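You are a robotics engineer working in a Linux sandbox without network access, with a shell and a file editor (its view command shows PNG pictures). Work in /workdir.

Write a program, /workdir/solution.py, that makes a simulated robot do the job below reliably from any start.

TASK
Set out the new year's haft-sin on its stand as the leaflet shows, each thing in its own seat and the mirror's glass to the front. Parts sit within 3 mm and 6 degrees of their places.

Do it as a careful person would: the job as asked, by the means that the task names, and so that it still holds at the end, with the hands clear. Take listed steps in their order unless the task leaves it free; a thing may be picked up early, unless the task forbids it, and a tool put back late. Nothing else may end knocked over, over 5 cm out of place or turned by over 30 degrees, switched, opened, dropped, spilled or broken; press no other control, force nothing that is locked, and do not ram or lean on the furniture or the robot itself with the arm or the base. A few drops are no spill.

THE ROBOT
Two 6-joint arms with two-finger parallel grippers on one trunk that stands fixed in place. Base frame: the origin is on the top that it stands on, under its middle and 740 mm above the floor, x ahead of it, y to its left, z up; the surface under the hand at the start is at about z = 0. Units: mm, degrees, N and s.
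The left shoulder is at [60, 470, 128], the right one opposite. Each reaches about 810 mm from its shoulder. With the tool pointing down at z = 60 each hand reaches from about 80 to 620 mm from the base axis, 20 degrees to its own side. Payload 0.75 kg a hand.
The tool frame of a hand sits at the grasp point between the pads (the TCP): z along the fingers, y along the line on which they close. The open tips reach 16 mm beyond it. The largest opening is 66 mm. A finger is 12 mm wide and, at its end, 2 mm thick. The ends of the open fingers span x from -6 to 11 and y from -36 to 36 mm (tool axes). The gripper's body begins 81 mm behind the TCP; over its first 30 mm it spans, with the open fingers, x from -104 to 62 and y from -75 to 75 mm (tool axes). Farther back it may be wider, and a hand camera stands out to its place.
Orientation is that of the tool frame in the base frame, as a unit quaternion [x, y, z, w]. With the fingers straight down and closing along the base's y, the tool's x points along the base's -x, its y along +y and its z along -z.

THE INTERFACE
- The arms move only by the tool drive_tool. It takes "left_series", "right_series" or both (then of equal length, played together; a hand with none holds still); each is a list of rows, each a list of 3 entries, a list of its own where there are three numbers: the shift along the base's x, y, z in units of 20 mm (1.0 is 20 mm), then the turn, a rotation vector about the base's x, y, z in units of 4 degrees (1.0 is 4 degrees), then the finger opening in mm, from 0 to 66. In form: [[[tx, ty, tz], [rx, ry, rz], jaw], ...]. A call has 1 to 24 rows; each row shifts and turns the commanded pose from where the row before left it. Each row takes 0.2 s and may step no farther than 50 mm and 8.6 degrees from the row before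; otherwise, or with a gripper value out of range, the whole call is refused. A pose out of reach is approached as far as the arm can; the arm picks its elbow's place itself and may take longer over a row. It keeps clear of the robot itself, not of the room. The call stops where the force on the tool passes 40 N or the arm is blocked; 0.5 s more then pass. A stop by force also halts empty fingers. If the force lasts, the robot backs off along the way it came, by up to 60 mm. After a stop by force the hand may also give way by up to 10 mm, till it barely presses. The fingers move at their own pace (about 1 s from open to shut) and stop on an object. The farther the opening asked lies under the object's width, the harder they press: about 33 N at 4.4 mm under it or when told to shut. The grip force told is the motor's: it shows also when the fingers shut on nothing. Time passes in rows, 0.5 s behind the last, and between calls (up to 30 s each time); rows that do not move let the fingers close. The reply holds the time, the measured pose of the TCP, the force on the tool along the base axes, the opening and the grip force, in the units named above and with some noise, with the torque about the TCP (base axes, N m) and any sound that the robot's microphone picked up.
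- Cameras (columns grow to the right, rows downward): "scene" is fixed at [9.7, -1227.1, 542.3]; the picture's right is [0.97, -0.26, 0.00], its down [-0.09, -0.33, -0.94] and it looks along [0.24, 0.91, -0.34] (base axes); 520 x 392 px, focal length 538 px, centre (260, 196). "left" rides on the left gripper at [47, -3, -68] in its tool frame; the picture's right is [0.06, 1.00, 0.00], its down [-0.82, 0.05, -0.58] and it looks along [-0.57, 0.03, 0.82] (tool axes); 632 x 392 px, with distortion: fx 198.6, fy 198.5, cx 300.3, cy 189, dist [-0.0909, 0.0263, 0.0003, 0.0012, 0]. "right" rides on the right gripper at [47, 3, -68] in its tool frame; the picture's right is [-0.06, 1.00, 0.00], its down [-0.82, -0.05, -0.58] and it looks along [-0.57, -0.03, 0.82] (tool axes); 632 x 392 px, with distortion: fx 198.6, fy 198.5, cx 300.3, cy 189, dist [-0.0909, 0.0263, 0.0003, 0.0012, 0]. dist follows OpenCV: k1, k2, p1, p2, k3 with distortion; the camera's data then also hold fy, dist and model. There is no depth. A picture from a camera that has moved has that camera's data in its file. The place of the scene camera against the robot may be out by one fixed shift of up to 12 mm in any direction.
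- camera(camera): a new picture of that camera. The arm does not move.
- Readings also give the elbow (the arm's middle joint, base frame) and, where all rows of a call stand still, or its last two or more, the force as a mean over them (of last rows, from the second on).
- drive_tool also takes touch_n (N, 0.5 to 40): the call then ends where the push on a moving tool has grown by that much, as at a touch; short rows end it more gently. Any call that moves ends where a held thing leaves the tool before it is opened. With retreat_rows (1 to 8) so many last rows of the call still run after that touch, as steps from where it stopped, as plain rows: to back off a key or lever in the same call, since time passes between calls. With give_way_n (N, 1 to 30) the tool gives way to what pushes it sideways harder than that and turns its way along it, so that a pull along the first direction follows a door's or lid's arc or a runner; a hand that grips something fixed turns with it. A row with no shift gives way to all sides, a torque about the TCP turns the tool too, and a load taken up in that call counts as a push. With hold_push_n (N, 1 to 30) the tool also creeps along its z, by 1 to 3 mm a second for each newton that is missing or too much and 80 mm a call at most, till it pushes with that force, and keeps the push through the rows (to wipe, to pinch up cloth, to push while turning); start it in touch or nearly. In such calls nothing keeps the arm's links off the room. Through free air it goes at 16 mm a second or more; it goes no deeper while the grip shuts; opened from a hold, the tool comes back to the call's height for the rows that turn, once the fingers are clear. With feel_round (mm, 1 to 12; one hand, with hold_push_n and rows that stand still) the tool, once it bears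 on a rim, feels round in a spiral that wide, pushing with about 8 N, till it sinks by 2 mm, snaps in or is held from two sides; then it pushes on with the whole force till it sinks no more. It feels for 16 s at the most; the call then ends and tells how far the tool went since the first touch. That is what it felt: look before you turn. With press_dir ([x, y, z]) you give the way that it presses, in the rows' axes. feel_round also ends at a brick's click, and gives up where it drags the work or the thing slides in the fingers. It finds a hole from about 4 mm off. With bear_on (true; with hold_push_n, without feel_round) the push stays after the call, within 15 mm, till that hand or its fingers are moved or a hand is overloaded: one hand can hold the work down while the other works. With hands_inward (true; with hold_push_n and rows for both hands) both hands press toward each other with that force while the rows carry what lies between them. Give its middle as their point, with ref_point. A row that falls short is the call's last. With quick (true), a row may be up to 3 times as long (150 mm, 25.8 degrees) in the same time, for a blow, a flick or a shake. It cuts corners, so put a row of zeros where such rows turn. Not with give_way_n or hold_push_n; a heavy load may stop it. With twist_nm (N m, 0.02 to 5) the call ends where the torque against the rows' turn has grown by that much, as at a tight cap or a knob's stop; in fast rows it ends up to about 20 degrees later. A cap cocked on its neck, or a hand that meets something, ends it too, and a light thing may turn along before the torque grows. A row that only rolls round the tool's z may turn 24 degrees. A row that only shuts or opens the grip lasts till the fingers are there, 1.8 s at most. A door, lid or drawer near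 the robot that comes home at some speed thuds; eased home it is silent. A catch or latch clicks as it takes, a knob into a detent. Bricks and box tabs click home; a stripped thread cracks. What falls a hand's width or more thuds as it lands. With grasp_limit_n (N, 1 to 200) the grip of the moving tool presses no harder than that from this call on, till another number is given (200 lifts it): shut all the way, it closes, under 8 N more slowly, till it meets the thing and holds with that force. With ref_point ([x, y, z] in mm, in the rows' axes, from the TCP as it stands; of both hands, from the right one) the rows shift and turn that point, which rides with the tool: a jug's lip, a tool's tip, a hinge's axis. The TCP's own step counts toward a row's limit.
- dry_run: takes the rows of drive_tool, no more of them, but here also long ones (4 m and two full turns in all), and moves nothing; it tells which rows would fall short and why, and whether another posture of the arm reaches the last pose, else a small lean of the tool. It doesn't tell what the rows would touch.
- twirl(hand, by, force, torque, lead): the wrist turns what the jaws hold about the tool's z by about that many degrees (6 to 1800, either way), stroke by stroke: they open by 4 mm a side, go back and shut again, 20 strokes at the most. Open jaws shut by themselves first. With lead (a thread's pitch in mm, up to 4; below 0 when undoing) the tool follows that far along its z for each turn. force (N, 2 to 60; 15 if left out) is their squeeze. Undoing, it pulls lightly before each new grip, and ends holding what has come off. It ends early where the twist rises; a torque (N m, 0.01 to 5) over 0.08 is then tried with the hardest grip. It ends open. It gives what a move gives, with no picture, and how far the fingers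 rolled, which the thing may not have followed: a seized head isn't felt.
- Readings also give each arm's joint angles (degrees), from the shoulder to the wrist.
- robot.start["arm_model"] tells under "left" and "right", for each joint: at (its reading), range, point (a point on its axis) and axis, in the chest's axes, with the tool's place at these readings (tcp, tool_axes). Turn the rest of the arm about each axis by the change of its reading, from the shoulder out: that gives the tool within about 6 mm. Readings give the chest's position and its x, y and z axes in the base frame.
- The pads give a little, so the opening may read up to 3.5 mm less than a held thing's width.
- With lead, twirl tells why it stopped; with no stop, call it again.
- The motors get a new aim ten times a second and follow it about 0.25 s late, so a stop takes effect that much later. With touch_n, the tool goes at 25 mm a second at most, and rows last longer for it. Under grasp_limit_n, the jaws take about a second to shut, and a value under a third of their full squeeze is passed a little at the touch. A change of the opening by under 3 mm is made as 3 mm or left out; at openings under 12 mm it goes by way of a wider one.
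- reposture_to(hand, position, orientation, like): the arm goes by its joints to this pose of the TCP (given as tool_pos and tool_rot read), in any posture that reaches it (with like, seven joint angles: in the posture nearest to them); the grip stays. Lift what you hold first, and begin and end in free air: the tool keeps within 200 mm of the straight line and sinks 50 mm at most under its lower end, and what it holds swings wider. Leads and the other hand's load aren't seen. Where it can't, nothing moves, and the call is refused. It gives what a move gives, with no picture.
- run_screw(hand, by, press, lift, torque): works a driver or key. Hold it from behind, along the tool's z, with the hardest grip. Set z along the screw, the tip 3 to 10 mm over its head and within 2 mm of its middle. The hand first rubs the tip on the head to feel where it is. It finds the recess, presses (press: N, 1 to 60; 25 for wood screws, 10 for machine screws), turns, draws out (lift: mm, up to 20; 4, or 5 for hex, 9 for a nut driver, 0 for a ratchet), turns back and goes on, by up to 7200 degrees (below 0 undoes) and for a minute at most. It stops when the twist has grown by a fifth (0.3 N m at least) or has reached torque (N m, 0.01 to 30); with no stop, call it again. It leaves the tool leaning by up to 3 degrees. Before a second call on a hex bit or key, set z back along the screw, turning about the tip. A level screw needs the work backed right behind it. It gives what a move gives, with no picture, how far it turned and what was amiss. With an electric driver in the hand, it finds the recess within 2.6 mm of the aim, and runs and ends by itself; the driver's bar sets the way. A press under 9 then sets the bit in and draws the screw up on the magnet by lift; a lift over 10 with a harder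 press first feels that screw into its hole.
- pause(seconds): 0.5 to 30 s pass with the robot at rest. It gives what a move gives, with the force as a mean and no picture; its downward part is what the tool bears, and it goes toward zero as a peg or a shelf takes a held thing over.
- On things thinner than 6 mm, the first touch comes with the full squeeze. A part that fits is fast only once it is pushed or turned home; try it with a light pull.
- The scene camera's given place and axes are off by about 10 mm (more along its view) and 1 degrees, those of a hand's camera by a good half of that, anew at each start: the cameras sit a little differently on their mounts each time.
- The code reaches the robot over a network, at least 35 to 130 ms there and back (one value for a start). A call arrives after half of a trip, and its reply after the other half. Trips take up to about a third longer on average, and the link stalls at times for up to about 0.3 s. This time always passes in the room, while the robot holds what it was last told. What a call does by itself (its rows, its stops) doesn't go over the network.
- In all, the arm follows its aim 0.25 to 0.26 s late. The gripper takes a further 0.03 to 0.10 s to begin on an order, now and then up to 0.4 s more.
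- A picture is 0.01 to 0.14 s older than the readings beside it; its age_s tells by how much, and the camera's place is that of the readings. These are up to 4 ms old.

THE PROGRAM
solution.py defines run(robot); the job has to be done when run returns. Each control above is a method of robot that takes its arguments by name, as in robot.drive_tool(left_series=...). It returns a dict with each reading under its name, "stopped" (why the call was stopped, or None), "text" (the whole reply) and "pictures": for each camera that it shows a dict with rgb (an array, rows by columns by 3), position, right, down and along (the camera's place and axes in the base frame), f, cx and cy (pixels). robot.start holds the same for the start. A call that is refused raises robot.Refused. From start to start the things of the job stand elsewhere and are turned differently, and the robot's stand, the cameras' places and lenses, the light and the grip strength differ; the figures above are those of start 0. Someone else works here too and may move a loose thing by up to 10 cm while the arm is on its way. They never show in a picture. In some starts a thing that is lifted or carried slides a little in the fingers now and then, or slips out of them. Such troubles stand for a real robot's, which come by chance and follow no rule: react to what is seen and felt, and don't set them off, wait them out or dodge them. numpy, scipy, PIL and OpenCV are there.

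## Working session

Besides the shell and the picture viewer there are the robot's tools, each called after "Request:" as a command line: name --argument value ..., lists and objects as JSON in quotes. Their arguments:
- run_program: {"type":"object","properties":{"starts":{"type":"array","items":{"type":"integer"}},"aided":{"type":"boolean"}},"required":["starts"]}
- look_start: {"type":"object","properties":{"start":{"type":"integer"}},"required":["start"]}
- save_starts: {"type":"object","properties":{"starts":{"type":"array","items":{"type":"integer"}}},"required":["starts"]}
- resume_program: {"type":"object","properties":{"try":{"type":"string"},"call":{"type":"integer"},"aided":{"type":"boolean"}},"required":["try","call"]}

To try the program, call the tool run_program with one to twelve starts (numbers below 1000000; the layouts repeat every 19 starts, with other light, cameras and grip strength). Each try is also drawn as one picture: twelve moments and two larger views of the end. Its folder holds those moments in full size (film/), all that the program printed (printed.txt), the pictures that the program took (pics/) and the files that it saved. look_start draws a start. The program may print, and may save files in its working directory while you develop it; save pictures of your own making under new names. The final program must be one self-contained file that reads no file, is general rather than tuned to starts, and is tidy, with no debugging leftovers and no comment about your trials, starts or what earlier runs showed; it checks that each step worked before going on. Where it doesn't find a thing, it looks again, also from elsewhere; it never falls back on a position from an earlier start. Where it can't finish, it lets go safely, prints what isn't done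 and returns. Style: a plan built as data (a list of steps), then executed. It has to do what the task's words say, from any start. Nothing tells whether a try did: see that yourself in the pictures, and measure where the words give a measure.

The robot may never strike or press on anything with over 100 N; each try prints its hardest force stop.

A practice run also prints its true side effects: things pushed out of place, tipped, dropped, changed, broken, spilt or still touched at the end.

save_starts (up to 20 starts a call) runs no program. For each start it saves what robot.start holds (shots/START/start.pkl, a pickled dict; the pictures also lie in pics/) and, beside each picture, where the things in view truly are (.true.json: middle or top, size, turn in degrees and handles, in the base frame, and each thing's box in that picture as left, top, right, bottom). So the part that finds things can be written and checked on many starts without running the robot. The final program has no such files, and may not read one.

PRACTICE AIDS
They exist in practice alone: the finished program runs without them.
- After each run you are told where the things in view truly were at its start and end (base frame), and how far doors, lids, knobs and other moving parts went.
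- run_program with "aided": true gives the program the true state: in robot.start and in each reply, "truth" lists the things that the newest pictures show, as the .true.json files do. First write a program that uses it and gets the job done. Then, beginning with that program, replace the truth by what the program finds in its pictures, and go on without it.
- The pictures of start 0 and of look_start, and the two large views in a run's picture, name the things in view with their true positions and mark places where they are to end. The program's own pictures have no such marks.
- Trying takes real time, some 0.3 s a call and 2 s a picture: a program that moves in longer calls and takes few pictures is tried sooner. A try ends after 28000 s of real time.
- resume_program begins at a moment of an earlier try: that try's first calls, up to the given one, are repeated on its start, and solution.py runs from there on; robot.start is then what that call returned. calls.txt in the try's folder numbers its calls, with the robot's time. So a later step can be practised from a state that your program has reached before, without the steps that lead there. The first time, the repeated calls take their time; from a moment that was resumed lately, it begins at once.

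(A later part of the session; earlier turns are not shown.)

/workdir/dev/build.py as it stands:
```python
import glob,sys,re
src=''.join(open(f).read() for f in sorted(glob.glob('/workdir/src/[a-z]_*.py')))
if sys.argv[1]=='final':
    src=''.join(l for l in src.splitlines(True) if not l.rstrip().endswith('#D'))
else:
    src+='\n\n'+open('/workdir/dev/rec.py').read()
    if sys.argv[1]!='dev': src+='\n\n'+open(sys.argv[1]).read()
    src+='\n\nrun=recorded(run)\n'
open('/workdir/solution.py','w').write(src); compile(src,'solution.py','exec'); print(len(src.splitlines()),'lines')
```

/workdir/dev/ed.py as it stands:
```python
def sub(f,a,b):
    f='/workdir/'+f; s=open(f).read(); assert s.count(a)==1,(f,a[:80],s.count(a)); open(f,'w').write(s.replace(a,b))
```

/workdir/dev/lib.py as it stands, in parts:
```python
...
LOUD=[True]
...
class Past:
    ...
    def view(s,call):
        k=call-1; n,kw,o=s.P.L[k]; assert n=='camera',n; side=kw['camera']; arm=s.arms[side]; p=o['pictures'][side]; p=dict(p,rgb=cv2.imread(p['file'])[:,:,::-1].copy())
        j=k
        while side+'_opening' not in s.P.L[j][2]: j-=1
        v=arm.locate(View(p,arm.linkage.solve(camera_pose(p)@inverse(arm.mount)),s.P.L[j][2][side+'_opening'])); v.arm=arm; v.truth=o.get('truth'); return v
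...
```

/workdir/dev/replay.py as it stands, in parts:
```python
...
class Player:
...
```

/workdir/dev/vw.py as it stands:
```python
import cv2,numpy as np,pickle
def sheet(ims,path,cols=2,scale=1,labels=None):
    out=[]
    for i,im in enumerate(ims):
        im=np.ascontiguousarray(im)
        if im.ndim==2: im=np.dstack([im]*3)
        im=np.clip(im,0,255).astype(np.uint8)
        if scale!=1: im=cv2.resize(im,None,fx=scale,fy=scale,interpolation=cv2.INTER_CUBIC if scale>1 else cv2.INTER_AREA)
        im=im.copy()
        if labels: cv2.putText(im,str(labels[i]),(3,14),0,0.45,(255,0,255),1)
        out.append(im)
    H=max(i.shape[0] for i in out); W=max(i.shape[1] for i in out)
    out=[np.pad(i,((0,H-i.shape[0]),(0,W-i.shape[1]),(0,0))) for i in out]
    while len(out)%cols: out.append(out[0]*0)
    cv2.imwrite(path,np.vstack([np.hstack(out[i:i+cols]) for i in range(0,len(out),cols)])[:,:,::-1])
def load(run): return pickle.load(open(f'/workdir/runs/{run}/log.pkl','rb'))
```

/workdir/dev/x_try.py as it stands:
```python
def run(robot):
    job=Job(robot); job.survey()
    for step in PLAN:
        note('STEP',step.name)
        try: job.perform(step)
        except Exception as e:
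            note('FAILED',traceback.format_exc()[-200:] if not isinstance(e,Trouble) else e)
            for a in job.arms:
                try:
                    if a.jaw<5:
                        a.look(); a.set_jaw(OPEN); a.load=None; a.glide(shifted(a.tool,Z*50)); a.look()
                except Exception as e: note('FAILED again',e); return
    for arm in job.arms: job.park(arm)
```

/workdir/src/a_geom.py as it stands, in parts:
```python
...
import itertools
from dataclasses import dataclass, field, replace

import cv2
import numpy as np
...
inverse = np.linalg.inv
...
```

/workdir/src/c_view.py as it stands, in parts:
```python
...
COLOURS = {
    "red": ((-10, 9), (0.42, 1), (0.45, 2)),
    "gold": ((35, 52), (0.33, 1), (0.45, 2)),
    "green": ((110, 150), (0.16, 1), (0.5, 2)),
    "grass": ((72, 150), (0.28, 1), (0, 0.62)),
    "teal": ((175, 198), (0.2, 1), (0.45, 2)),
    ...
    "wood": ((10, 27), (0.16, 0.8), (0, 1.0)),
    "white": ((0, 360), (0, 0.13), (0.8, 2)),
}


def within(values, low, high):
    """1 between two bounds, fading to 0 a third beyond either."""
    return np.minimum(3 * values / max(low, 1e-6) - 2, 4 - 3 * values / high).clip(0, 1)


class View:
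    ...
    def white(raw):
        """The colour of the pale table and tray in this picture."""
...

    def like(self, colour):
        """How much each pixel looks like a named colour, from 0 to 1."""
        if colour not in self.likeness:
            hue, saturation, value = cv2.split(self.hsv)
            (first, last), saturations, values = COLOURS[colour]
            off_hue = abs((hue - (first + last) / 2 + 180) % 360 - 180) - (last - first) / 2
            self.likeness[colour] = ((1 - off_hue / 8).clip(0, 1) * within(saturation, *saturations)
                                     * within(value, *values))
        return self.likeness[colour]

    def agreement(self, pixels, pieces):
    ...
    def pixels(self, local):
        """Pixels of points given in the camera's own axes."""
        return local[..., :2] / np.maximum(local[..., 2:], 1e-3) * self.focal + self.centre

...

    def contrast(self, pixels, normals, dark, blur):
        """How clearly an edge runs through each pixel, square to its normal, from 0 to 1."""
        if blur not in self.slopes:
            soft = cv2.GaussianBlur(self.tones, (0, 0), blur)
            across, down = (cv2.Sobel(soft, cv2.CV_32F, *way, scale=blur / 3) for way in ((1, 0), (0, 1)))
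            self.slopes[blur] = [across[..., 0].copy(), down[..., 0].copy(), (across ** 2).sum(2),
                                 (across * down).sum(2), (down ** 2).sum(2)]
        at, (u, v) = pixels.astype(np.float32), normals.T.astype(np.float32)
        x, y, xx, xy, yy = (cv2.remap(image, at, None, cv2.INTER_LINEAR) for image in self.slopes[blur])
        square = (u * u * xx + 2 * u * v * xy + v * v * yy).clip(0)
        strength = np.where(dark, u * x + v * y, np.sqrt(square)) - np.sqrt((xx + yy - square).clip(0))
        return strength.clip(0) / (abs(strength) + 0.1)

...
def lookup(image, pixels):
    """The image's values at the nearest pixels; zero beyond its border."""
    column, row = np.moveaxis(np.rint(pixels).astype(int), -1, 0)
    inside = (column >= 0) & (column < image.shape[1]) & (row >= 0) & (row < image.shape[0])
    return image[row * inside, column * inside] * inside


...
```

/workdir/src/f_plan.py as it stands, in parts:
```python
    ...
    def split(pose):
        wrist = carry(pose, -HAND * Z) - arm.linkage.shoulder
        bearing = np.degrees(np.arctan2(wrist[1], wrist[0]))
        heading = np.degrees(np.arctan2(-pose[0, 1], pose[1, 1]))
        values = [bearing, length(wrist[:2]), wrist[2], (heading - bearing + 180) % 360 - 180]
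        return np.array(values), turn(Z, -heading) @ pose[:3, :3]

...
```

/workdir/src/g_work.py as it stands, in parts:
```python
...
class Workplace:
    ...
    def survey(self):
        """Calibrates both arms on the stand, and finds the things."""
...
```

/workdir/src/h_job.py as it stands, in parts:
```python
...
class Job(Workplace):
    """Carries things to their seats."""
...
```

```bash
cd /workdir && dmesg 2>/dev/null | tail -20; for k in 1 4 9; do echo == $k; ls -la runs/014_start$k | head -14; tail -3 runs/014_start$k/dbg.txt; cat runs/014_start$k/printed.txt | tail -5; done; ls -la runs/014_start8; grep -h "end cpu" runs/01*/dbg.txt
```

```text
== 1
total 2524
drwxr-xr-x  4 agent agent    4096 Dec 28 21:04 .
drwxr-xr-x 27 agent agent    4096 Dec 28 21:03 ..
drwxr-xr-x  2 agent agent    4096 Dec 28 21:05 .link
-rw-r--r--  1 agent agent   11560 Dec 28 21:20 dbg.txt
-rw-r--r--  1 agent agent 2433223 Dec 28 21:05 log.pkl
drwxr-xr-x  2 agent agent    4096 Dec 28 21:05 pics
-rw-r--r--  1 agent agent       0 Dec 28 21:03 printed.txt
-rw-r--r--  1 agent agent   75605 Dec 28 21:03 solution.py
-rw-r--r--  1 agent agent   40766 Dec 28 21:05 state.pkl
77/123     cand purple bowl [ 129.62 -288.02    0.49] 0.26 0.40 0.28 118
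77/123     cand coin bowl [404.64 418.53   4.14] 0.74 0.81 0.75 291
77/123     cand yellow bowl [139.14 339.9    0.22] 0.71 0.76 0.93 432
== 4
total 2524
drwxr-xr-x  4 agent agent    4096 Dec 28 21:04 .
drwxr-xr-x 27 agent agent    4096 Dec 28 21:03 ..
drwxr-xr-x  2 agent agent    4096 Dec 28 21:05 .link
-rw-r--r--  1 agent agent   10980 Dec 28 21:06 dbg.txt
-rw-r--r--  1 agent agent 2436742 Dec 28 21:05 log.pkl
drwxr-xr-x  2 agent agent    4096 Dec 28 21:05 pics
-rw-r--r--  1 agent agent       0 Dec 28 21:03 printed.txt
-rw-r--r--  1 agent agent   75605 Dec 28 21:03 solution.py
-rw-r--r--  1 agent agent   40766 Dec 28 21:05 state.pkl
78/125     cand mirror [317.41 362.45   3.08] 0.35 0.27 0.38 109
78/125     cand mirror [324.23 327.29   1.9 ] 0.24 0.19 0.32 106
78/125     cand oleaster bowl [ 344.22 -153.45    5.53] 0.67 0.81 0.68 217
== 9
total 2528
drwxr-xr-x  4 agent agent    4096 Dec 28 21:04 .
drwxr-xr-x 27 agent agent    4096 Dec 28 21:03 ..
drwxr-xr-x  2 agent agent    4096 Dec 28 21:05 .link
-rw-r--r--  1 agent agent    9995 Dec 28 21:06 dbg.txt
-rw-r--r--  1 agent agent 2438031 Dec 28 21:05 log.pkl
drwxr-xr-x  2 agent agent    4096 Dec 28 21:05 pics
-rw-r--r--  1 agent agent       0 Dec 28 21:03 printed.txt
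-rw-r--r--  1 agent agent   75605 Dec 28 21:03 solution.py
-rw-r--r--  1 agent agent   40766 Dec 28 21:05 state.pkl
78/124 calibrated [339.18 -43.77  -0.57] [0.3  0.75 1.45] 
 [[ 0.82 -0.32 -0.19 -0.24 -2.59 -1.61 -2.79  0.86 -0.6   0.95 -4.3   4.47 -0.11 -0.27 -0.05]
 [-1.14 -0.37  0.03  1.46  1.25  4.9   2.79 -0.86 -2.3  -2.65 -0.17  0.28 -0.   -0.27  0.15]]
total 4184
drwxr-xr-x  4 agent agent    4096 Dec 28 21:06 .
drwxr-xr-x 27 agent agent    4096 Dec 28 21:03 ..
-rw-r--r--  1 agent agent    1487 Jan  1  1970 calls.txt
-rw-r--r--  1 agent agent    9144 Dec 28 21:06 dbg.txt
drwxr-xr-x  2 agent agent    4096 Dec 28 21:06 film
-rw-r--r--  1 agent agent 1694014 Jan  1  1970 film.png
-rw-r--r--  1 agent agent 2435489 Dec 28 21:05 log.pkl
drwxr-xr-x  2 agent agent    4096 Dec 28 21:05 pics
-rw-r--r--  1 agent agent       0 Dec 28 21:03 printed.txt
-rw-r--r--  1 agent agent   75605 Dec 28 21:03 solution.py
-rw-r--r--  1 agent agent   40766 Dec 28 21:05 state.pkl
217/332 end cpu 1.41
121/197 end cpu 1.16
78/136 end cpu 38.10
78/134 end cpu 30.87
481/779 end cpu 43.59
410/684 end cpu 42.68
```

```bash
cd /workdir && cat dev/lib.py dev/ed.py dev/sq.sh; cat dev/replay.py | head -40
```

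```text
import glob,pickle,warnings,numpy as np
for f in sorted(glob.glob('/workdir/src/[a-z]_*.py')): exec(compile(open(f).read(),f,'exec'),globals())
from vw import sheet,load
from replay import Player,End
def note(*a):
    if LOUD[0]: print(*[("%.2f"%x if isinstance(x,(float,np.floating)) else x) for x in a])
LOUD=[True]
np.set_printoptions(precision=2,suppress=True,linewidth=200)
def mkview(l):
    v=View(l['pic'],None,l['o'][l['side']+'_opening']); p,R,tp,tR=l['cam']; v.pose=frame(p,R); v.tool=frame(tp,tR); return v
def show(view,items=(),box=None,sc=2,gam=1,free=None):
    im=(255*np.clip(view.rgb*.8,0,1)**gam).astype(np.uint8)
    x0,y0,x1,y1=(0,0,*view.size) if box is None else [int(a) for a in box]
    im=cv2.warpAffine(im,np.array([[sc,0,-x0*sc],[0,sc,-y0*sc]],float),(int((x1-x0)*sc),int((y1-y0)*sc)),flags=cv2.INTER_CUBIC)
    for k,(shape,pose) in enumerate(items):
        P,n,pc=view.outline(shape,pose,view.inside if free is None else free)
        for u in view.project(carry(pose,P)) if len(P) else []:
            a=np.rint((u-[x0,y0])*sc).astype(int)
            if 0<=a[0]<im.shape[1] and 0<=a[1]<im.shape[0]: im[a[1]:a[1]+(2 if sc>1.5 else 1),a[0]:a[0]+(2 if sc>1.5 else 1)]=(0,255,0) if pc[0].colour not in('green','teal') else (255,0,255)
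    return im
def around(view,P,half_mm):
    c=view.project(np.array(P,float)); h=half_mm*198/max(20,carry(inverse(view.pose),np.array(P,float))[2]); return [c[0]-h,c[1]-h,c[0]+h,c[1]+h],h
def shapefit(make,par,obs,spread,iters=(4,3,3,2,2,2),fixed=(),psig=3.):
    """obs: dicts with looks, pose; make(par,ob)->shape.  Refines par and the poses together."""
    par=dict(par); keys=[k for k in par if k not in fixed]; p0=dict(par)
    for ob in obs: ob.setdefault('anchor',ob['pose'].copy())
    def dist(view,shape,pose,idx,pts):
        flat=[p for s in shape for p in [s]+s.decals]; H={id(p):px for p,px,_ in view.hulls(shape,pose)}; out=np.zeros(len(pts))
        for i in np.unique(idx):
            px=H.get(id(flat[i]))
            if px is None: continue
            s=np.roll(px,-1,0)-px; L=length(s,axis=1); g=L>1e-6; n=s[g,::-1]*[1,-1]/L[g,None]
            out[idx==i]=(pts[idx==i]@n.T-(px[g]*n).sum(1)).max(1)
        return out
    for reach in iters:
        Hs=np.eye(len(keys))/psig**2; bs=np.array([(p0[k]-par[k]) for k in keys])/psig**2; errs=[]
        for ob in obs:
            sh=make(par,ob); flat=[p for s in sh for p in [s]+s.decals]; M=[]
            for view,free in ob['looks']:
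                P,n,pc=view.outline(sh,ob['pose'],free)
                if not len(P): continue
                px=view.project(carry(ob['pose'],P)); d,st=view.edges(px,n,np.array([p.dark for p in pc]),reach)
                M.append((view,np.array([flat.index(p) for p in pc]),px+n*d[:,None],np.minimum(st/.12,1)))
            ob['sol']=None
            if not M: continue
            f=lambda s,T:np.concatenate([dist(v,s,T,i,p) for v,i,p,w in M])
            e=f(sh,ob['pose']); W=np.concatenate([m[3] for m in M])/(1+(e/(.3*reach))**2)**2; errs.append(e); ob['share']=(abs(e)<.9).mean()
            J=np.stack([(f(sh,nudged(ob['pose'],d*.05))-e)/.05 for d in np.eye(6)],1)
            Jg=np.stack([(f(make({**par,k:par[k]+.05},ob),ob['pose'])-e)/.05 for k in keys],1)
            Pr=np.diag(1/np.square(ob.get('spread',spread))); Ai=inverse(J.T@(J*W[:,None])+Pr); B=J.T@(Jg*W[:,None]); b=-J.T@(W*e)+Pr@offset(ob['anchor'],ob['pose'])
            Hs+=Jg.T@(Jg*W[:,None])-B.T@Ai@B; bs+=-Jg.T@(W*e)-B.T@Ai@b; ob['sol']=(Ai,B,b)
        dg=np.linalg.solve(Hs,bs)
        for k,x in zip(keys,dg): par[k]+=x
        for ob in obs:
            if ob['sol']: Ai,B,b=ob['sol']; ob['pose']=nudged(ob['pose'],Ai@(b-B@dg))
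    e=np.concatenate(errs); sd=np.sqrt(np.diag(inverse(Hs)))
    print('share %.2f med %.2f'%((abs(e)<.9).mean(),np.median(abs(e))),' '.join('%s=%.2f(%.1f)'%(k,par[k],s) for k,s in zip(keys,sd)))
    return par
def readlog(run):
    f=open(f'/workdir/runs/{run}/log.pkl','rb'); start=pickle.load(f); L=[]
    while True:
        try: L.append(pickle.load(f))
        except (EOFError,pickle.UnpicklingError): return start,L
def q6(o,side): return np.array(o[side+'_joint angles'])[[0,1,3,4,5,6]]
def tool_read(o,side): return frame(o[side+'_tool_pos'],Rotation.from_quat(o[side+'_tool_rot']).as_matrix())
import re,copy
class Past:
    """views of a recorded run, located with the calibration that it found"""
    def __init__(s,run):
        s.P=P=Player(run); s.arms={k:Arm(P,k) for k in ('left','right')}; s.txt=t=open(P.dir+'/dbg.txt').read()
        m=list(re.finditer(r'calibrated \[([^\]]*)\][^\n]*\n *\[\[([^\]]*)\]\s*\[([^\]]*)\]',t))[-1]; n=lambda x:np.array(x.split(),float)
        s.stand=level_pose(*n(m[1])); s.arms['left'].flaws=n(m[2]); s.arms['right'].flaws=n(m[3]); s.states={}
        try:
            f=open(P.dir+'/state.pkl','rb')
            while True: k,v=pickle.load(f); s.states[k]=v
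        except (EOFError,FileNotFoundError,pickle.UnpicklingError): pass
    def calls(s,pat): return [int(l.split('/')[0]) for l in s.txt.splitlines() if re.search(pat,l)]
    def view(s,call):
        k=call-1; n,kw,o=s.P.L[k]; assert n=='camera',n; side=kw['camera']; arm=s.arms[side]; p=o['pictures'][side]; p=dict(p,rgb=cv2.imread(p['file'])[:,:,::-1].copy())
        j=k
        while side+'_opening' not in s.P.L[j][2]: j-=1
        v=arm.locate(View(p,arm.linkage.solve(camera_pose(p)@inverse(arm.mount)),s.P.L[j][2][side+'_opening'])); v.arm=arm; v.truth=o.get('truth'); return v
    def close(s,call):
        v=s.view(call); v.pose,v.tool=v.arm.eye(),np.eye(4); return v
def nums(l,k): return np.array(re.findall(r'\[([^\]]*)\]',l)[k].split(),float)
def crop(v,items,P,half,size=300,**k):
    box,h=around(v,P,half); return show(v,items,box,size/2/h,**k)
def dump(a): pass
def truth(*a): return ''
class Rec: last={'left_finger_force':0,'right_finger_force':0}
def job_at(A,call):
    S=A.states[call]; J=Job.__new__(Job); J.arms=list(A.arms.values()); J.stand=S['stand']; J.surveyed=True
    J.things=[Thing(next(k for k in KINDS if k.name==n),p) for n,p in S['things']]; J.done={k:J.things[i] for k,i in S['done'].items()}
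    for a,d in zip(J.arms,S['arms']): a.__dict__.update(d); a.load=None if d['load'] is None else J.things[d['load']]
    return J
def sub(f,a,b):
    f='/workdir/'+f; s=open(f).read(); assert s.count(a)==1,(f,a[:80],s.count(a)); open(f,'w').write(s.replace(a,b))
sed 's/  */ /g; s/\[ /[/g; s/ \]/]/g; s/\b0\.\([0-9]\)/.\1/g; s/-\?0\. /0 /g'
"""replay.py RUN [script]: runs the current sources on a recorded try's replies"""
import sys,os,glob,pickle,cv2,numpy as np
class End(BaseException): pass
class Player:
    Refused=type('Refused',(Exception,),{})
    def __init__(s,run,limit=None):
        s.dir=glob.glob(f'/workdir/runs/{run}*')[0]; f=open(s.dir+'/log.pkl','rb'); s.start=pickle.load(f); s.L=[]; s.i=0; s.limit=limit
        while True:
            try: s.L.append(pickle.load(f))
            except (EOFError,pickle.UnpicklingError): break
        s.pics=sorted(glob.glob(s.dir+'/pics/*.png'),key=lambda p:int(os.path.basename(p).split('_')[0])); s.pics=[p for p in s.pics if int(os.path.basename(p).split('_')[0])>0]; k=0
        for n,kw,o in s.L:
            for p in o.get('pictures',{}).values(): p['file']=s.pics[k] if k<len(s.pics) else None; k+=1
    def __getattr__(s,name):
        def call(**kw):
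            if s.i>=len(s.L) or (s.limit and s.i>=s.limit): raise End('log ends')
            if name=='camera':
                while s.i<len(s.L)-1 and s.L[s.i][0]!='camera': s.i+=1
            n,k,o=s.L[s.i]
            if name=='drive_tool' and (n!=name or {a for a in k if 'series' in a}!={a for a in kw if 'series' in a}): return s.last
            s.i+=1
            while name=='drive_tool' and len(next(v for a,v in k.items() if 'series' in a))==24 and s.L[s.i][0]==name and len(next(v for a,v in kw.items() if 'series' in a))<24 and len(next(v for a,v in s.L[s.i][1].items() if 'series' in a))<3: n,k,o=s.L[s.i]; s.i+=1
            if n!=name or k.get('camera')!=kw.get('camera'): raise End(f'diverged at {s.i}: {n} vs {name}')
            if name!='camera': s.last=o
            o=dict(o); o['pictures']={a:dict(p,rgb=cv2.imread(p['file'])[:,:,::-1].copy()) for a,p in o['pictures'].items()}
            return o
        return call
```

```bash
cd /workdir && cat > dev/mem.py <<'E'
import sys,resource,time; sys.path.insert(0,'/workdir/dev')
from lib import *
LOUD[0]=False
P=Player(sys.argv[1]); J=Job(P); t=time.process_time()
try: J.survey()
except End as e: print(e)
print(len(J.things),'things; peak MB',resource.getrusage(resource.RUSAGE_SELF).ru_maxrss/1024,'cpu',time.process_time()-t)
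for t in J.things: print(t.kind.name,t.place,end='; ')
E
timeout 400 python dev/mem.py 014_start8; grep -n "\.like(\|\.likeness\|\.slopes\|\.rgb\|\.hsv" src/*.py | cut -c1-150
```

```text
16 things; peak MB 1662.73046875 cpu 43.750114587
sumac bowl [ 450.86 -292.86    6.49]; red egg [335.39 227.73   7.43]; blue egg [297.61 342.06   3.85]; candle [ 512.96 -127.95    5.45]; candlestick [513.26  13.71   5.51]; candle [511.41 -58.09   6.15]; apple [167.08 150.4    1.17]; candlestick [437.85 469.02   1.27]; mirror [ 509.87 -268.11    6.38]; oleaster bowl [ 359.16 -210.34    6.48]; garlic [ 431.3  -213.5     1.39]; coin bowl [155.   333.86   2.19]; yellow bowl [ 77.15 124.7    1.23]; purple bowl [ 330.99 -385.47    2.73]; pudding bowl [ 250.3  -207.9     6.91]; sprout bowl [263.1  238.48   5.39]; src/c_view.py:44:        self.rgb = cv2.GaussianBlur(rgb / self.white(raw), (0, 0), 0.6).clip(0.01, None)
src/c_view.py:45:        self.tones = self.rgb @ np.float32([[0.35, 1.2, 0.4], [0.45, -1.2, 0.4], [0.2, 0, -0.8]])
src/c_view.py:46:        self.hsv = cv2.cvtColor(self.rgb, cv2.COLOR_RGB2HSV)
src/c_view.py:47:        self.likeness, self.slopes = {}, {}
src/c_view.py:64:        if colour not in self.likeness:
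src/c_view.py:65:            hue, saturation, value = cv2.split(self.hsv)
src/c_view.py:68:            self.likeness[colour] = ((1 - off_hue / 8).clip(0, 1) * within(saturation, *saturations)
src/c_view.py:70:        return self.likeness[colour]
src/c_view.py:76:            found[..., colours == colour] = lookup(self.like(colour), pixels[..., colours == colour, :])
src/c_view.py:148:        if blur not in self.slopes:
src/c_view.py:151:            self.slopes[blur] = [across[..., 0].copy(), down[..., 0].copy(), (across ** 2).sum(2),
src/c_view.py:154:        x, y, xx, xy, yy = (cv2.remap(image, at, None, cv2.INTER_LINEAR) for image in self.slopes[blur])
src/e_see.py:90:            hits += (lookup(view.like(colour.removeprefix("not ")), pixels) * weight).sum(1)
```

```bash
cd /workdir && python - <<'E'
import sys; sys.path.insert(0,'dev')
from ed import sub
sub('src/a_geom.py','from dataclasses import dataclass, field, replace\n','from dataclasses import dataclass, field, replace\nfrom functools import lru_cache\n')
sub('src/c_view.py','''        self.rgb = cv2.GaussianBlur(rgb / self.white(raw), (0, 0), 0.6).clip(0.01, None)
        self.tones = self.rgb @ np.float32([[0.35, 1.2, 0.4], [0.45, -1.2, 0.4], [0.2, 0, -0.8]])
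        self.hsv = cv2.cvtColor(self.rgb, cv2.COLOR_RGB2HSV)
        self.likeness, self.slopes = {}, {}
''','''        rgb = cv2.GaussianBlur(rgb / self.white(raw), (0, 0), 0.6).clip(0.01, None)
        self.tones = rgb @ TONES
        self.hsv = cv2.cvtColor(rgb, cv2.COLOR_RGB2HSV).astype(np.float16)
''')
sub('src/c_view.py','''    "white": ((0, 360), (0, 0.13), (0.8, 2)),
}
''','''    "white": ((0, 360), (0, 0.13), (0.8, 2)),
}
TONES = np.float32([[0.35, 1.2, 0.4], [0.45, -1.2, 0.4], [0.2, 0, -0.8]])  # brightness and two tints
''')
sub('src/c_view.py','''    def like(self, colour):
        """How much each pixel looks like a named colour, from 0 to 1."""
        if colour not in self.likeness:
            hue, saturation, value = cv2.split(self.hsv)
            (first, last), saturations, values = COLOURS[colour]
            off_hue = abs((hue - (first + last) / 2 + 180) % 360 - 180) - (last - first) / 2
            self.likeness[colour] = ((1 - off_hue / 8).clip(0, 1) * within(saturation, *saturations)
                                     * within(value, *values))
        return self.likeness[colour]
''','''    def like(self, colour, pixels):
        """How much each of these pixels looks like a named colour, from 0 to 1."""
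        hue, saturation, value = np.moveaxis(lookup(self.hsv, pixels).astype(np.float32), -1, 0)
        (first, last), saturations, values = COLOURS[colour]
        off_hue = abs((hue - (first + last) / 2 + 180) % 360 - 180) - (last - first) / 2
        return (1 - off_hue / 8).clip(0, 1) * within(saturation, *saturations) * within(value, *values)
''')
sub('src/c_view.py','lookup(self.like(colour), pixels[..., colours == colour, :])','self.like(colour, pixels[..., colours == colour, :])')
sub('src/c_view.py','''    def contrast(self, pixels, normals, dark, blur):
        """How clearly an edge runs through each pixel, square to its normal, from 0 to 1."""
        if blur not in self.slopes:
            soft = cv2.GaussianBlur(self.tones, (0, 0), blur)
            across, down = (cv2.Sobel(soft, cv2.CV_32F, *way, scale=blur / 3) for way in ((1, 0), (0, 1)))
            self.slopes[blur] = [across[..., 0].copy(), down[..., 0].copy(), (across ** 2).sum(2),
                                 (across * down).sum(2), (down ** 2).sum(2)]
''','''    @lru_cache(maxsize=6)
    def slopes(self, blur):
        """The brightness's two slopes, and the products of the slopes of all three tones."""
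        soft = cv2.GaussianBlur(self.tones, (0, 0), blur)
        across, down = (cv2.Sobel(soft, cv2.CV_32F, *way, scale=blur / 3) for way in ((1, 0), (0, 1)))
        products = [(a * b) @ np.ones(3, np.float32) for a, b in ((across, across), (across, down), (down, down))]
        return [across[..., 0].copy(), down[..., 0].copy(), *products]

    def contrast(self, pixels, normals, dark, blur):
        """How clearly an edge runs through each pixel, square to its normal, from 0 to 1."""
''')
sub('src/c_view.py','for image in self.slopes[blur])','for image in self.slopes(blur))')
sub('src/c_view.py','''    return image[row * inside, column * inside] * inside
''','''    values = image[row * inside, column * inside]
    values[~inside] = 0
    return values
''')
sub('src/e_see.py','lookup(view.like(colour.removeprefix("not ")), pixels)','view.like(colour.removeprefix("not "), pixels)')
sub('dev/lib.py','np.clip(view.rgb*.8,0,1)','np.clip(view.tones@inverse(TONES)*.8,0,1)')
E
timeout 400 python dev/mem.py 014_start8
```

```text
16 things; peak MB 526.875 cpu 48.803011989
sumac bowl [ 450.86 -292.86    6.49]; red egg [335.39 227.73   7.43]; blue egg [297.61 342.06   3.85]; candle [ 512.96 -127.95    5.45]; candlestick [513.26  13.71   5.51]; candle [511.41 -58.09   6.15]; apple [167.08 150.4    1.17]; candlestick [437.85 469.02   1.27]; mirror [ 509.87 -268.11    6.38]; oleaster bowl [ 359.16 -210.34    6.48]; garlic [ 431.3  -213.5     1.39]; coin bowl [155.   333.86   2.19]; yellow bowl [ 77.15 124.7    1.23]; purple bowl [ 330.99 -385.47    2.73]; pudding bowl [ 250.3  -207.9     6.91]; sprout bowl [263.1  238.48   5.39]; 
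```

```bash
cd /workdir && python dev/build.py dev/x_try.py
```

```text
1540 lines
```

Request:
run_program --starts '[1,8,4,9]' --aided true

```text
start 1: the program ran to its end; ended at 1032 s after 657 calls; force stops 0; side effects: none; picture: runs/015_start1/film.png
truly, at the start (base frame, mm): white sumac bowl middle [137.0, -113.0, 21.0], turned -33.0 degrees; small yellow bowl middle [134.0, 339.0, 17.0], turned -120.0 degrees; blue coin bowl middle [399.0, 420.0, 25.0], turned -115.0 degrees; small purple bowl middle [143.0, -294.0, 17.0], turned 154.0 degrees; pink pudding bowl middle [422.0, -248.0, 23.0], turned -175.0 degrees; teal sprout bowl middle [243.0, 340.0, 37.0], turned 58.0 degrees; green oleaster bowl middle [280.0, -127.0, 27.0], turned 137.0 degrees; small red apple middle [508.0, 410.0, 26.0], turned 113.0 degrees; garlic bulb middle [435.0, -112.0, 26.0], turned -90.0 degrees; red wooden egg middle [351.0, 548.0, 24.0], turned 155.0 degrees; blue wooden egg middle [513.0, 268.0, 30.0], turned 124.0 degrees; arched mirror middle [505.0, -175.0, 81.0], turned -90.0 degrees; brass candlestick middle [510.0, 348.0, 40.0], turned 8.0 degrees; red candle middle [510.0, 35.0, 49.0], turned -90.0 degrees; red candle middle [510.0, -35.0, 49.0], turned -90.0 degrees; haft-sin stand middle [336.0, 110.0, 24.0], turned -90.0 degrees
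truly, at the end (base frame, mm): white sumac bowl middle [262.0, 224.0, 36.0], turned 8.0 degrees; small yellow bowl middle [263.0, 149.0, 32.0], turned -122.0 degrees; blue coin bowl middle [262.0, 72.0, 34.0], turned 104.0 degrees; small purple bowl middle [262.0, -5.0, 32.0], turned 114.0 degrees; pink pudding bowl middle [332.0, 186.0, 32.0], turned -105.0 degrees; teal sprout bowl middle [331.0, 111.0, 46.0], turned -42.0 degrees; green oleaster bowl middle [331.0, 34.0, 36.0], turned 124.0 degrees; small red apple middle [261.0, 151.0, 46.0], turned 141.0 degrees; garlic bulb middle [434.0, -112.0, 26.0], turned -88.0 degrees; red wooden egg middle [336.0, 252.0, 53.0], turned 65.0 degrees; blue wooden egg middle [336.0, -32.0, 53.0], turned 75.0 degrees; arched mirror middle [419.0, 111.0, 116.0], turned -92.0 degrees; brass candlestick middle [465.0, 309.0, 40.0], turned 10.0 degrees; red candle middle [510.0, 35.0, 49.0], turned -90.0 degrees; brass candlestick middle [412.0, -11.0, 67.0], turned 143.0 degrees; red candle middle [413.0, -11.0, 127.0], turned -101.0 degrees

start 8: the program ran to its end; ended at 1146 s after 722 calls; force stops 0; side effects: none; picture: runs/015_start8/film.png
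truly, at the start (base frame, mm): white sumac bowl middle [445.0, -299.0, 27.0], turned -111.0 degrees; blue coin bowl middle [158.0, 331.0, 19.0], turned -73.0 degrees; small purple bowl middle [324.0, -388.0, 19.0], turned 147.0 degrees; pink pudding bowl middle [246.0, -211.0, 23.0], turned -26.0 degrees; teal sprout bowl middle [265.0, 235.0, 37.0], turned -90.0 degrees; green oleaster bowl middle [355.0, -215.0, 27.0], turned -90.0 degrees; small red apple middle [168.0, 148.0, 20.0], turned 72.0 degrees; garlic bulb middle [426.0, -216.0, 26.0], turned -135.0 degrees; red wooden egg middle [337.0, 223.0, 30.0], turned 132.0 degrees; blue wooden egg middle [301.0, 339.0, 30.0], turned 79.0 degrees; arched mirror middle [505.0, -275.0, 81.0], turned -90.0 degrees; brass candlestick middle [443.0, 463.0, 34.0], turned 179.0 degrees; red candle middle [510.0, -65.0, 49.0], turned -90.0 degrees; brass candlestick middle [512.0, 7.0, 40.0], turned -149.0 degrees; red candle middle [510.0, -135.0, 49.0], turned -90.0 degrees; haft-sin stand middle [336.0, 10.0, 24.0], turned -90.0 degrees
truly, at the end (base frame, mm): white sumac bowl middle [263.0, 125.0, 36.0], turned -111.0 degrees; small yellow bowl middle [263.0, 48.0, 32.0], turned -31.0 degrees; blue coin bowl middle [262.0, -28.0, 34.0], turned -33.0 degrees; small purple bowl middle [262.0, -104.0, 32.0], turned 157.0 degrees; pink pudding bowl middle [332.0, 87.0, 32.0], turned 16.0 degrees; teal sprout bowl middle [332.0, 10.0, 46.0], turned -69.0 degrees; green oleaster bowl middle [332.0, -66.0, 36.0], turned 19.0 degrees; small red apple middle [170.0, 147.0, 20.0], turned 75.0 degrees; garlic bulb middle [426.0, -216.0, 26.0], turned -134.0 degrees; red wooden egg middle [336.0, 152.0, 53.0], turned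 114.0 degrees; blue wooden egg middle [336.0, -132.0, 53.0], turned -1.0 degrees; arched mirror middle [412.0, 10.0, 102.0], turned -90.0 degrees; brass candlestick middle [413.0, -111.0, 67.0], turned 82.0 degrees; red candle middle [413.0, 132.0, 127.0], turned -107.0 degrees; brass candlestick middle [413.0, 132.0, 67.0], turned -173.0 degrees; red candle middle [413.0, -111.0, 127.0], turned -79.0 degrees

start 4: the program ran to its end; ended at 999 s after 596 calls; force stops 0; side effects: none; picture: runs/015_start4/film.png
truly, at the start (base frame, mm): white sumac bowl middle [462.0, -371.0, 21.0], turned -69.0 degrees; small yellow bowl middle [306.0, 389.0, 23.0], turned -164.0 degrees; blue coin bowl middle [523.0, 402.0, 25.0], turned -101.0 degrees; small purple bowl middle [86.0, -225.0, 17.0], turned 131.0 degrees; pink pudding bowl middle [420.0, -203.0, 23.0], turned 107.0 degrees; teal sprout bowl middle [177.0, 111.0, 31.0], turned -91.0 degrees; green oleaster bowl middle [338.0, -150.0, 27.0], turned -178.0 degrees; small red apple middle [431.0, 411.0, 26.0], turned -133.0 degrees; garlic bulb middle [500.0, 52.0, 26.0], turned -97.0 degrees; red wooden egg middle [504.0, 277.0, 30.0], turned 127.0 degrees; blue wooden egg middle [440.0, 295.0, 33.0], turned -90.0 degrees; arched mirror middle [505.0, -225.0, 81.0], turned -90.0 degrees; brass candlestick middle [328.0, 319.0, 40.0], turned -100.0 degrees; red candle middle [510.0, -15.0, 49.0], turned -90.0 degrees; brass candlestick middle [494.0, 111.0, 40.0], turned -176.0 degrees; red candle middle [510.0, -85.0, 49.0], turned -90.0 degrees
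truly, at the end (base frame, mm): white sumac bowl middle [262.0, 173.0, 36.0], turned 41.0 degrees; small yellow bowl middle [262.0, 98.0, 32.0], turned 155.0 degrees; blue coin bowl middle [262.0, 21.0, 34.0], turned -111.0 degrees; small purple bowl middle [262.0, -55.0, 32.0], turned 71.0 degrees; pink pudding bowl middle [332.0, 136.0, 32.0], turned 108.0 degrees; teal sprout bowl middle [332.0, 60.0, 46.0], turned -71.0 degrees; green oleaster bowl middle [332.0, -17.0, 36.0], turned 161.0 degrees; small red apple middle [262.0, 100.0, 46.0], turned 176.0 degrees; garlic bulb middle [501.0, 55.0, 26.0], turned -96.0 degrees; red wooden egg middle [336.0, 202.0, 53.0], turned 106.0 degrees; blue wooden egg middle [337.0, -82.0, 53.0], turned -85.0 degrees; arched mirror middle [505.0, -225.0, 81.0], turned -90.0 degrees; brass candlestick middle [412.0, -62.0, 67.0], turned -94.0 degrees; red candle middle [413.0, 181.0, 127.0], turned -86.0 degrees; brass candlestick middle [413.0, 181.0, 67.0], turned 179.0 degrees; red candle middle [412.0, -62.0, 127.0], turned -91.0 degrees

start 9: the program ran to its end; ended at 1152 s after 754 calls; force stops 0; side effects: none; picture: runs/015_start9/film.png
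truly, at the start (base frame, mm): white sumac bowl middle [238.0, -348.0, 27.0], turned -12.0 degrees; small yellow bowl middle [233.0, 276.0, 23.0], turned -124.0 degrees; blue coin bowl middle [431.0, 406.0, 19.0], turned 110.0 degrees; small purple bowl middle [204.0, -439.0, 18.0], turned 28.0 degrees; pink pudding bowl middle [270.0, -259.0, 23.0], turned -7.0 degrees; teal sprout bowl middle [501.0, -28.0, 37.0], turned -90.0 degrees; green oleaster bowl middle [306.0, -463.0, 21.0], turned -76.0 degrees; small red apple middle [87.0, 51.0, 20.0], turned 131.0 degrees; garlic bulb middle [355.0, -257.0, 26.0], turned -142.0 degrees; red wooden egg middle [314.0, 171.0, 30.0], turned 71.0 degrees; blue wooden egg middle [440.0, 195.0, 33.0], turned -90.0 degrees; arched mirror middle [505.0, -325.0, 81.0], turned -90.0 degrees; brass candlestick middle [515.0, 172.0, 40.0], turned -107.0 degrees; red candle middle [510.0, -115.0, 49.0], turned -90.0 degrees; brass candlestick middle [389.0, 162.0, 40.0], turned 172.0 degrees; red candle middle [510.0, -185.0, 49.0], turned -90.0 degrees
truly, at the end (base frame, mm): white sumac bowl middle [262.0, 74.0, 36.0], turned 25.0 degrees; small yellow bowl middle [263.0, -2.0, 32.0], turned -134.0 degrees; blue coin bowl middle [262.0, -78.0, 34.0], turned 53.0 degrees; small purple bowl middle [262.0, -154.0, 32.0], turned 37.0 degrees; pink pudding bowl middle [333.0, 39.0, 33.0], turned 35.0 degrees; teal sprout bowl middle [501.0, -28.0, 37.0], turned -90.0 degrees; green oleaster bowl middle [333.0, -117.0, 36.0], turned 54.0 degrees; small red apple middle [88.0, 50.0, 20.0], turned 129.0 degrees; garlic bulb middle [354.0, -258.0, 26.0], turned -144.0 degrees; red wooden egg middle [337.0, 102.0, 53.0], turned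 51.0 degrees; blue wooden egg middle [337.0, -181.0, 53.0], turned -151.0 degrees; arched mirror middle [349.0, -40.0, 42.0], turned -93.0 degrees; brass candlestick middle [515.0, 172.0, 40.0], turned -107.0 degrees; red candle middle [510.0, -115.0, 49.0], turned -90.0 degrees; brass candlestick middle [412.0, -161.0, 67.0], turned 108.0 degrees; red candle middle [412.0, -161.0, 127.0], turned -82.0 degrees
```

```bash
cd /workdir; for k in 1 8 4 9; do echo "== $k"; grep -E "STEP|FAILED|end cpu" runs/015_start$k/dbg.txt | awk '/STEP/{s=$0} /FAILED|end cpu/{print s " -> " $0}'; done
```

```text
== 1
77/125 STEP left candlestick -> 81/166 FAILED the candlestick isn't where it was
105/206 STEP left candle -> 105/206 FAILED form
124/234 STEP mirror -> 323/478 FAILED the mirror doesn't go into its seat
617/959 STEP garlic -> 626/978 FAILED the right hand has no room for the garlic
630/982 STEP apple -> 651/1021 FAILED the apple can't be made out in the left hand
630/982 STEP apple -> 657/1032 end cpu 89.66
== 8
241/407 STEP mirror -> 402/602 FAILED the mirror doesn't go into its seat
692/1090 STEP garlic -> 702/1110 FAILED the right hand has no room for the garlic
706/1115 STEP apple -> 717/1136 FAILED the left hand has no room for the apple
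706/1115 STEP apple -> 722/1146 end cpu 98.23
== 4
185/329 STEP mirror -> 187/333 FAILED the mirror isn't where it was
555/929 STEP garlic -> 564/947 FAILED the left hand has no room for the garlic
568/952 STEP apple -> 590/988 FAILED the apple can't be made out in the left hand
568/952 STEP apple -> 596/999 end cpu 96.00
== 9
78/125 STEP left candlestick -> 86/174 FAILED the left arm was stopped: stopped in row 9 (left hand): the held thing left the tool; the commanded pose is now the measured one
141/262 STEP left candle -> 141/262 FAILED form
171/303 STEP mirror -> 331/504 FAILED the mirror doesn't go into its seat
371/572 STEP sprout bowl -> 371/572 FAILED the right arm has no clear way
723/1096 STEP garlic -> 734/1117 FAILED the right hand has no room for the garlic
738/1121 STEP apple -> 748/1140 FAILED the right hand has no room for the apple
738/1121 STEP apple -> 754/1152 end cpu 93.12
```

View /workdir/runs/015_start8/film.png

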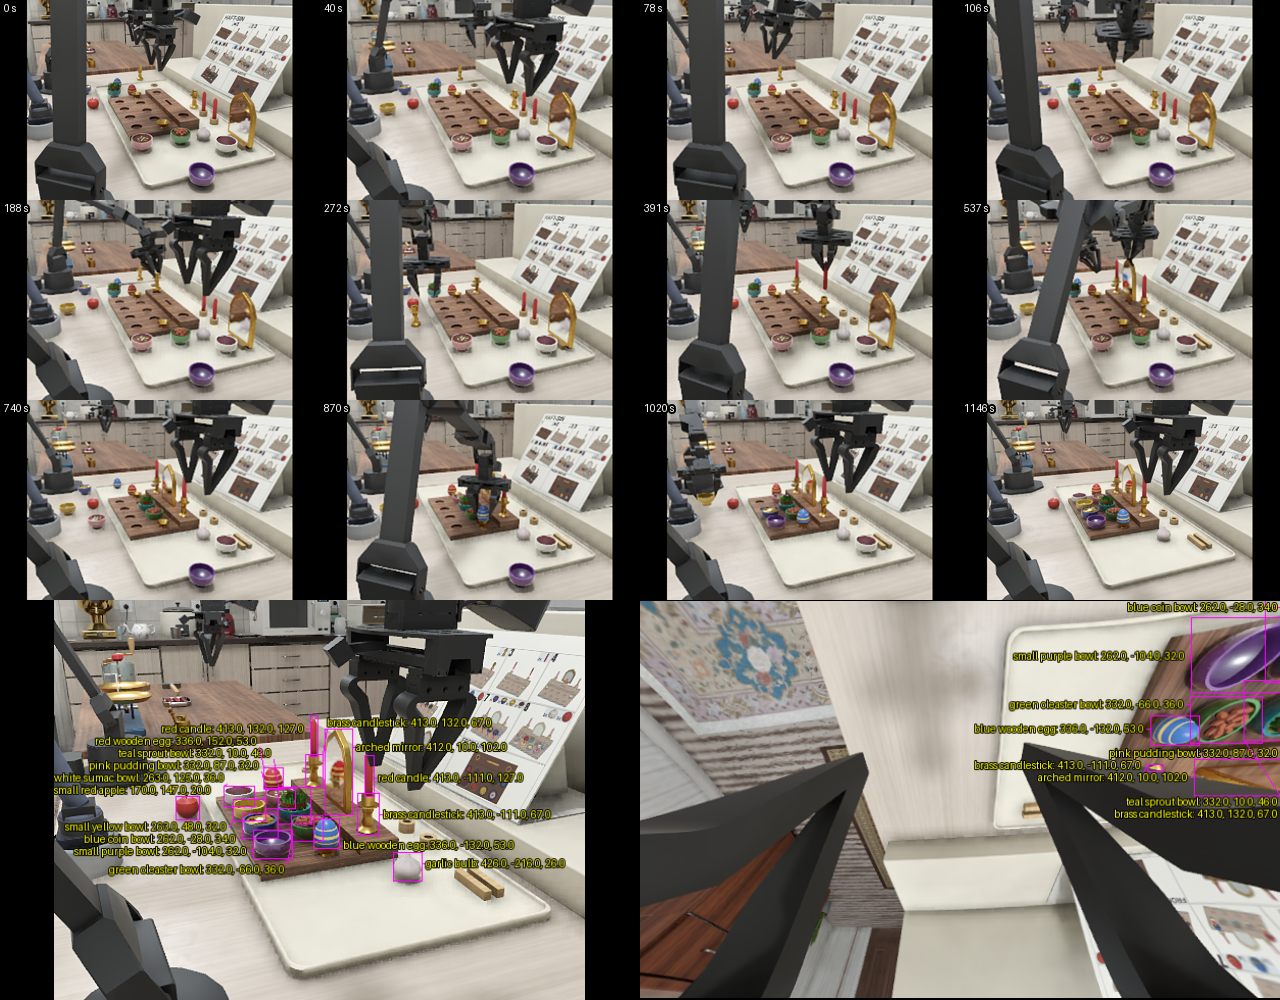

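```bash
cd /workdir && sed -n '/STEP mirror/,/STEP oleaster/p' runs/015_start8/dbg.txt | grep -v -E " line | route |glide" | sh dev/sq.sh | cut -c1-190 | head -60
```

```text
241/407 STEP mirror
241/407 choose mirror right 6.79 direct inf 6.79 lean 30.00 None
241/407 stance [.97] [12.28 21.74 78.25 28.38 77.87 -83.35]
243/411 watch mirror .99 96 .00 [.41 0 -.02 -.01 .06 .81] [509.68 -268.7 6.66] T 505,-275,6 t0
245/413 watch mirror .95 104 .00 [.2 1.1 -.35 .01 .02 -.02] [509.82 -267.57 6.31] T 505,-275,6 t0
247/416 shut 11.60 32.70
248/419 stance [3.16] [46.97 36.19 50.76 19.22 74.54 -45.73]
250/426 watcher 22 7.09 [150.25 -117.16 -110.]
252/432 load .95 57 37/37 [0 -.66 -.2 -.64 .01 -.19] [4.06 -.66 11.73] T 412,10,65 t1
252/432 drift .94 770 [-.15 .16 .23 0 .44 .05]
252/432 aim [3.41 2.69] up 24.57 tilt .23
265/446 load .96 47 32/33 [.51 .2 .41 -.06 -.42 -.03] [4.57 -.46 12.13] T 413,9,49 t1
265/446 drift .97 751 [.02 .53 -.26 .02 .41 .06]
265/446 aim [.34 .81] up 9.25 tilt 1.12
278/460 load .90 44 30/33 [-.05 .14 -.32 .11 .12 .21] [4.52 -.32 11.81] T 413,9,48 t1
278/460 drift .97 752 [.15 .11 -.11 -.03 .38 .03]
278/460 aim [.73 1.36] up 7.77 tilt .55
281/463 load .92 46 32/32 [-.32 .02 .06 .07 .29 -.28] [4.2 -.3 11.87] T 414,9,45 t1
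281/463 drift .98 753 [.1 .14 -.11 -.02 .42 .03]
281/463 aim [-.47 .65] up 4.43 tilt .58
284/467 load .88 46 34/34 [.9 -.84 -.06 -.81 .68 .21] [5.1 -1.14 11.82] T 415,12,41 t1
284/467 drift .95 734 [.14 .16 -.17 -.02 .41 .03]
284/467 down 17.74 seen [.9 1.7 17.41] tilt .99
286/469 load .94 46 32/33 [-.47 .75 -.06 .5 .18 -.17] [4.62 -.39 11.75] T 413,10,47 t1
286/469 drift .97 748 [.07 .22 -.1 -.02 .41 .03]
286/469 aim [1.93 1.84] up 6.73 tilt 1.05
291/474 load .89 51 34/39 [2.25 .13 4.92 .21 -.59 .38] [6.87 -.25 16.67] T 413,11,40 t2
291/474 drift .95 734 [.14 .16 -.11 -.02 .4 .03]
291/474 aim [-.51 -3.1] up .76 tilt 1.55
304/488 load .95 56 39/40 [.68 -.75 -.24 -.37 -.33 -.53] [7.55 -1. 16.43] T 413,11,48 t1
304/488 drift .97 753 [-.23 .38 -.36 -.01 .43 .03]
304/488 aim [-.68 -1.48] up 8.09 tilt 1.18
307/491 load .93 54 38/40 [-.29 .22 .24 .19 .34 .2] [7.26 -.79 16.68] T 413,10,47 t1
307/491 drift .97 760 [-.19 .3 -.32 -.02 .41 .03]
307/491 aim [.1 .29] up 6.57 tilt .62
310/496 load .97 57 41/41 [-.51 .51 .29 -.1 .1 -.23] [6.75 -.27 16.97] T 413,11,27 t1
310/496 drift .97 724 [-.14 .41 -.37 -.02 .41 .03]
310/496 down 4.02 seen [-1. .61 4.06] tilt .93
312/498 load 1.00 60 41/42 [.82 -.39 -.26 .17 -.46 .12] [7.58 -.66 16.7] T 412,11,45 t1
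312/498 drift .95 737 [-.22 .44 -.29 -.02 .4 .03]
312/498 aim [3.2 .77] up 5.28 tilt .99
325/512 load .97 57 37/38 [.04 .05 -.26 -.1 -.07 -.36] [7.62 -.61 16.44] T 413,10,48 t1
325/512 drift .98 753 [-.14 .35 -.28 -.01 .41 .04]
325/512 aim [.7 .83] up 7.79 tilt .82
338/526 load .95 55 36/37 [-.56 .12 .45 .01 .12 -.08] [7.06 -.49 16.9] T 413,11,48 t1
338/526 drift .97 757 [-.17 .42 -.33 -.02 .4 .04]
338/526 aim [.67 -.75] up 7.78 tilt .90
348/537 load .95 57 39/41 [.05 -.64 -.6 0 -.08 .15] [7.11 -1.13 16.3] T 413,10,48 t1
348/537 drift .97 752 [-.11 .31 .08 -.03 .39 .04]
348/537 aim [-.1 .16] up 8.13 tilt .92
351/542 load .90 56 39/42 [-.41 1.06 .38 -.02 1.06 .99] [6.7 -.07 16.68] T 415,13,41 t1
351/542 drift .96 739 [-.11 .35 .07 -.03 .4 .04]
351/542 down 17.50 seen [.6 3.51 17.4] tilt .79
353/544 load .98 64 42/41 [.8 -.27 -.37 -.9 -.4 -.16] [7.51 -.34 16.3] T 414,13,51 t1
353/544 drift .97 759 [-.18 .37 .12 -.04 .39 .04]
353/544 aim [2.67 -1.03] up 10.79 tilt 1.58
360/551 load .97 56 39/40 [-.11 -.63 -.38 .57 .19 -.49] [7.4 -.97 15.93] T 413,12,48 t2
360/551 drift .98 763 [-.17 .38 .16 -.03 .39 .04]
360/551 aim [-1.94 .56] up 7.59 tilt 1.56
368/560 load .98 56 37/38 [-.09 .04 .16 .18 .02 .02] [7.31 -.92 16.09] T 412,12,46 t1
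```

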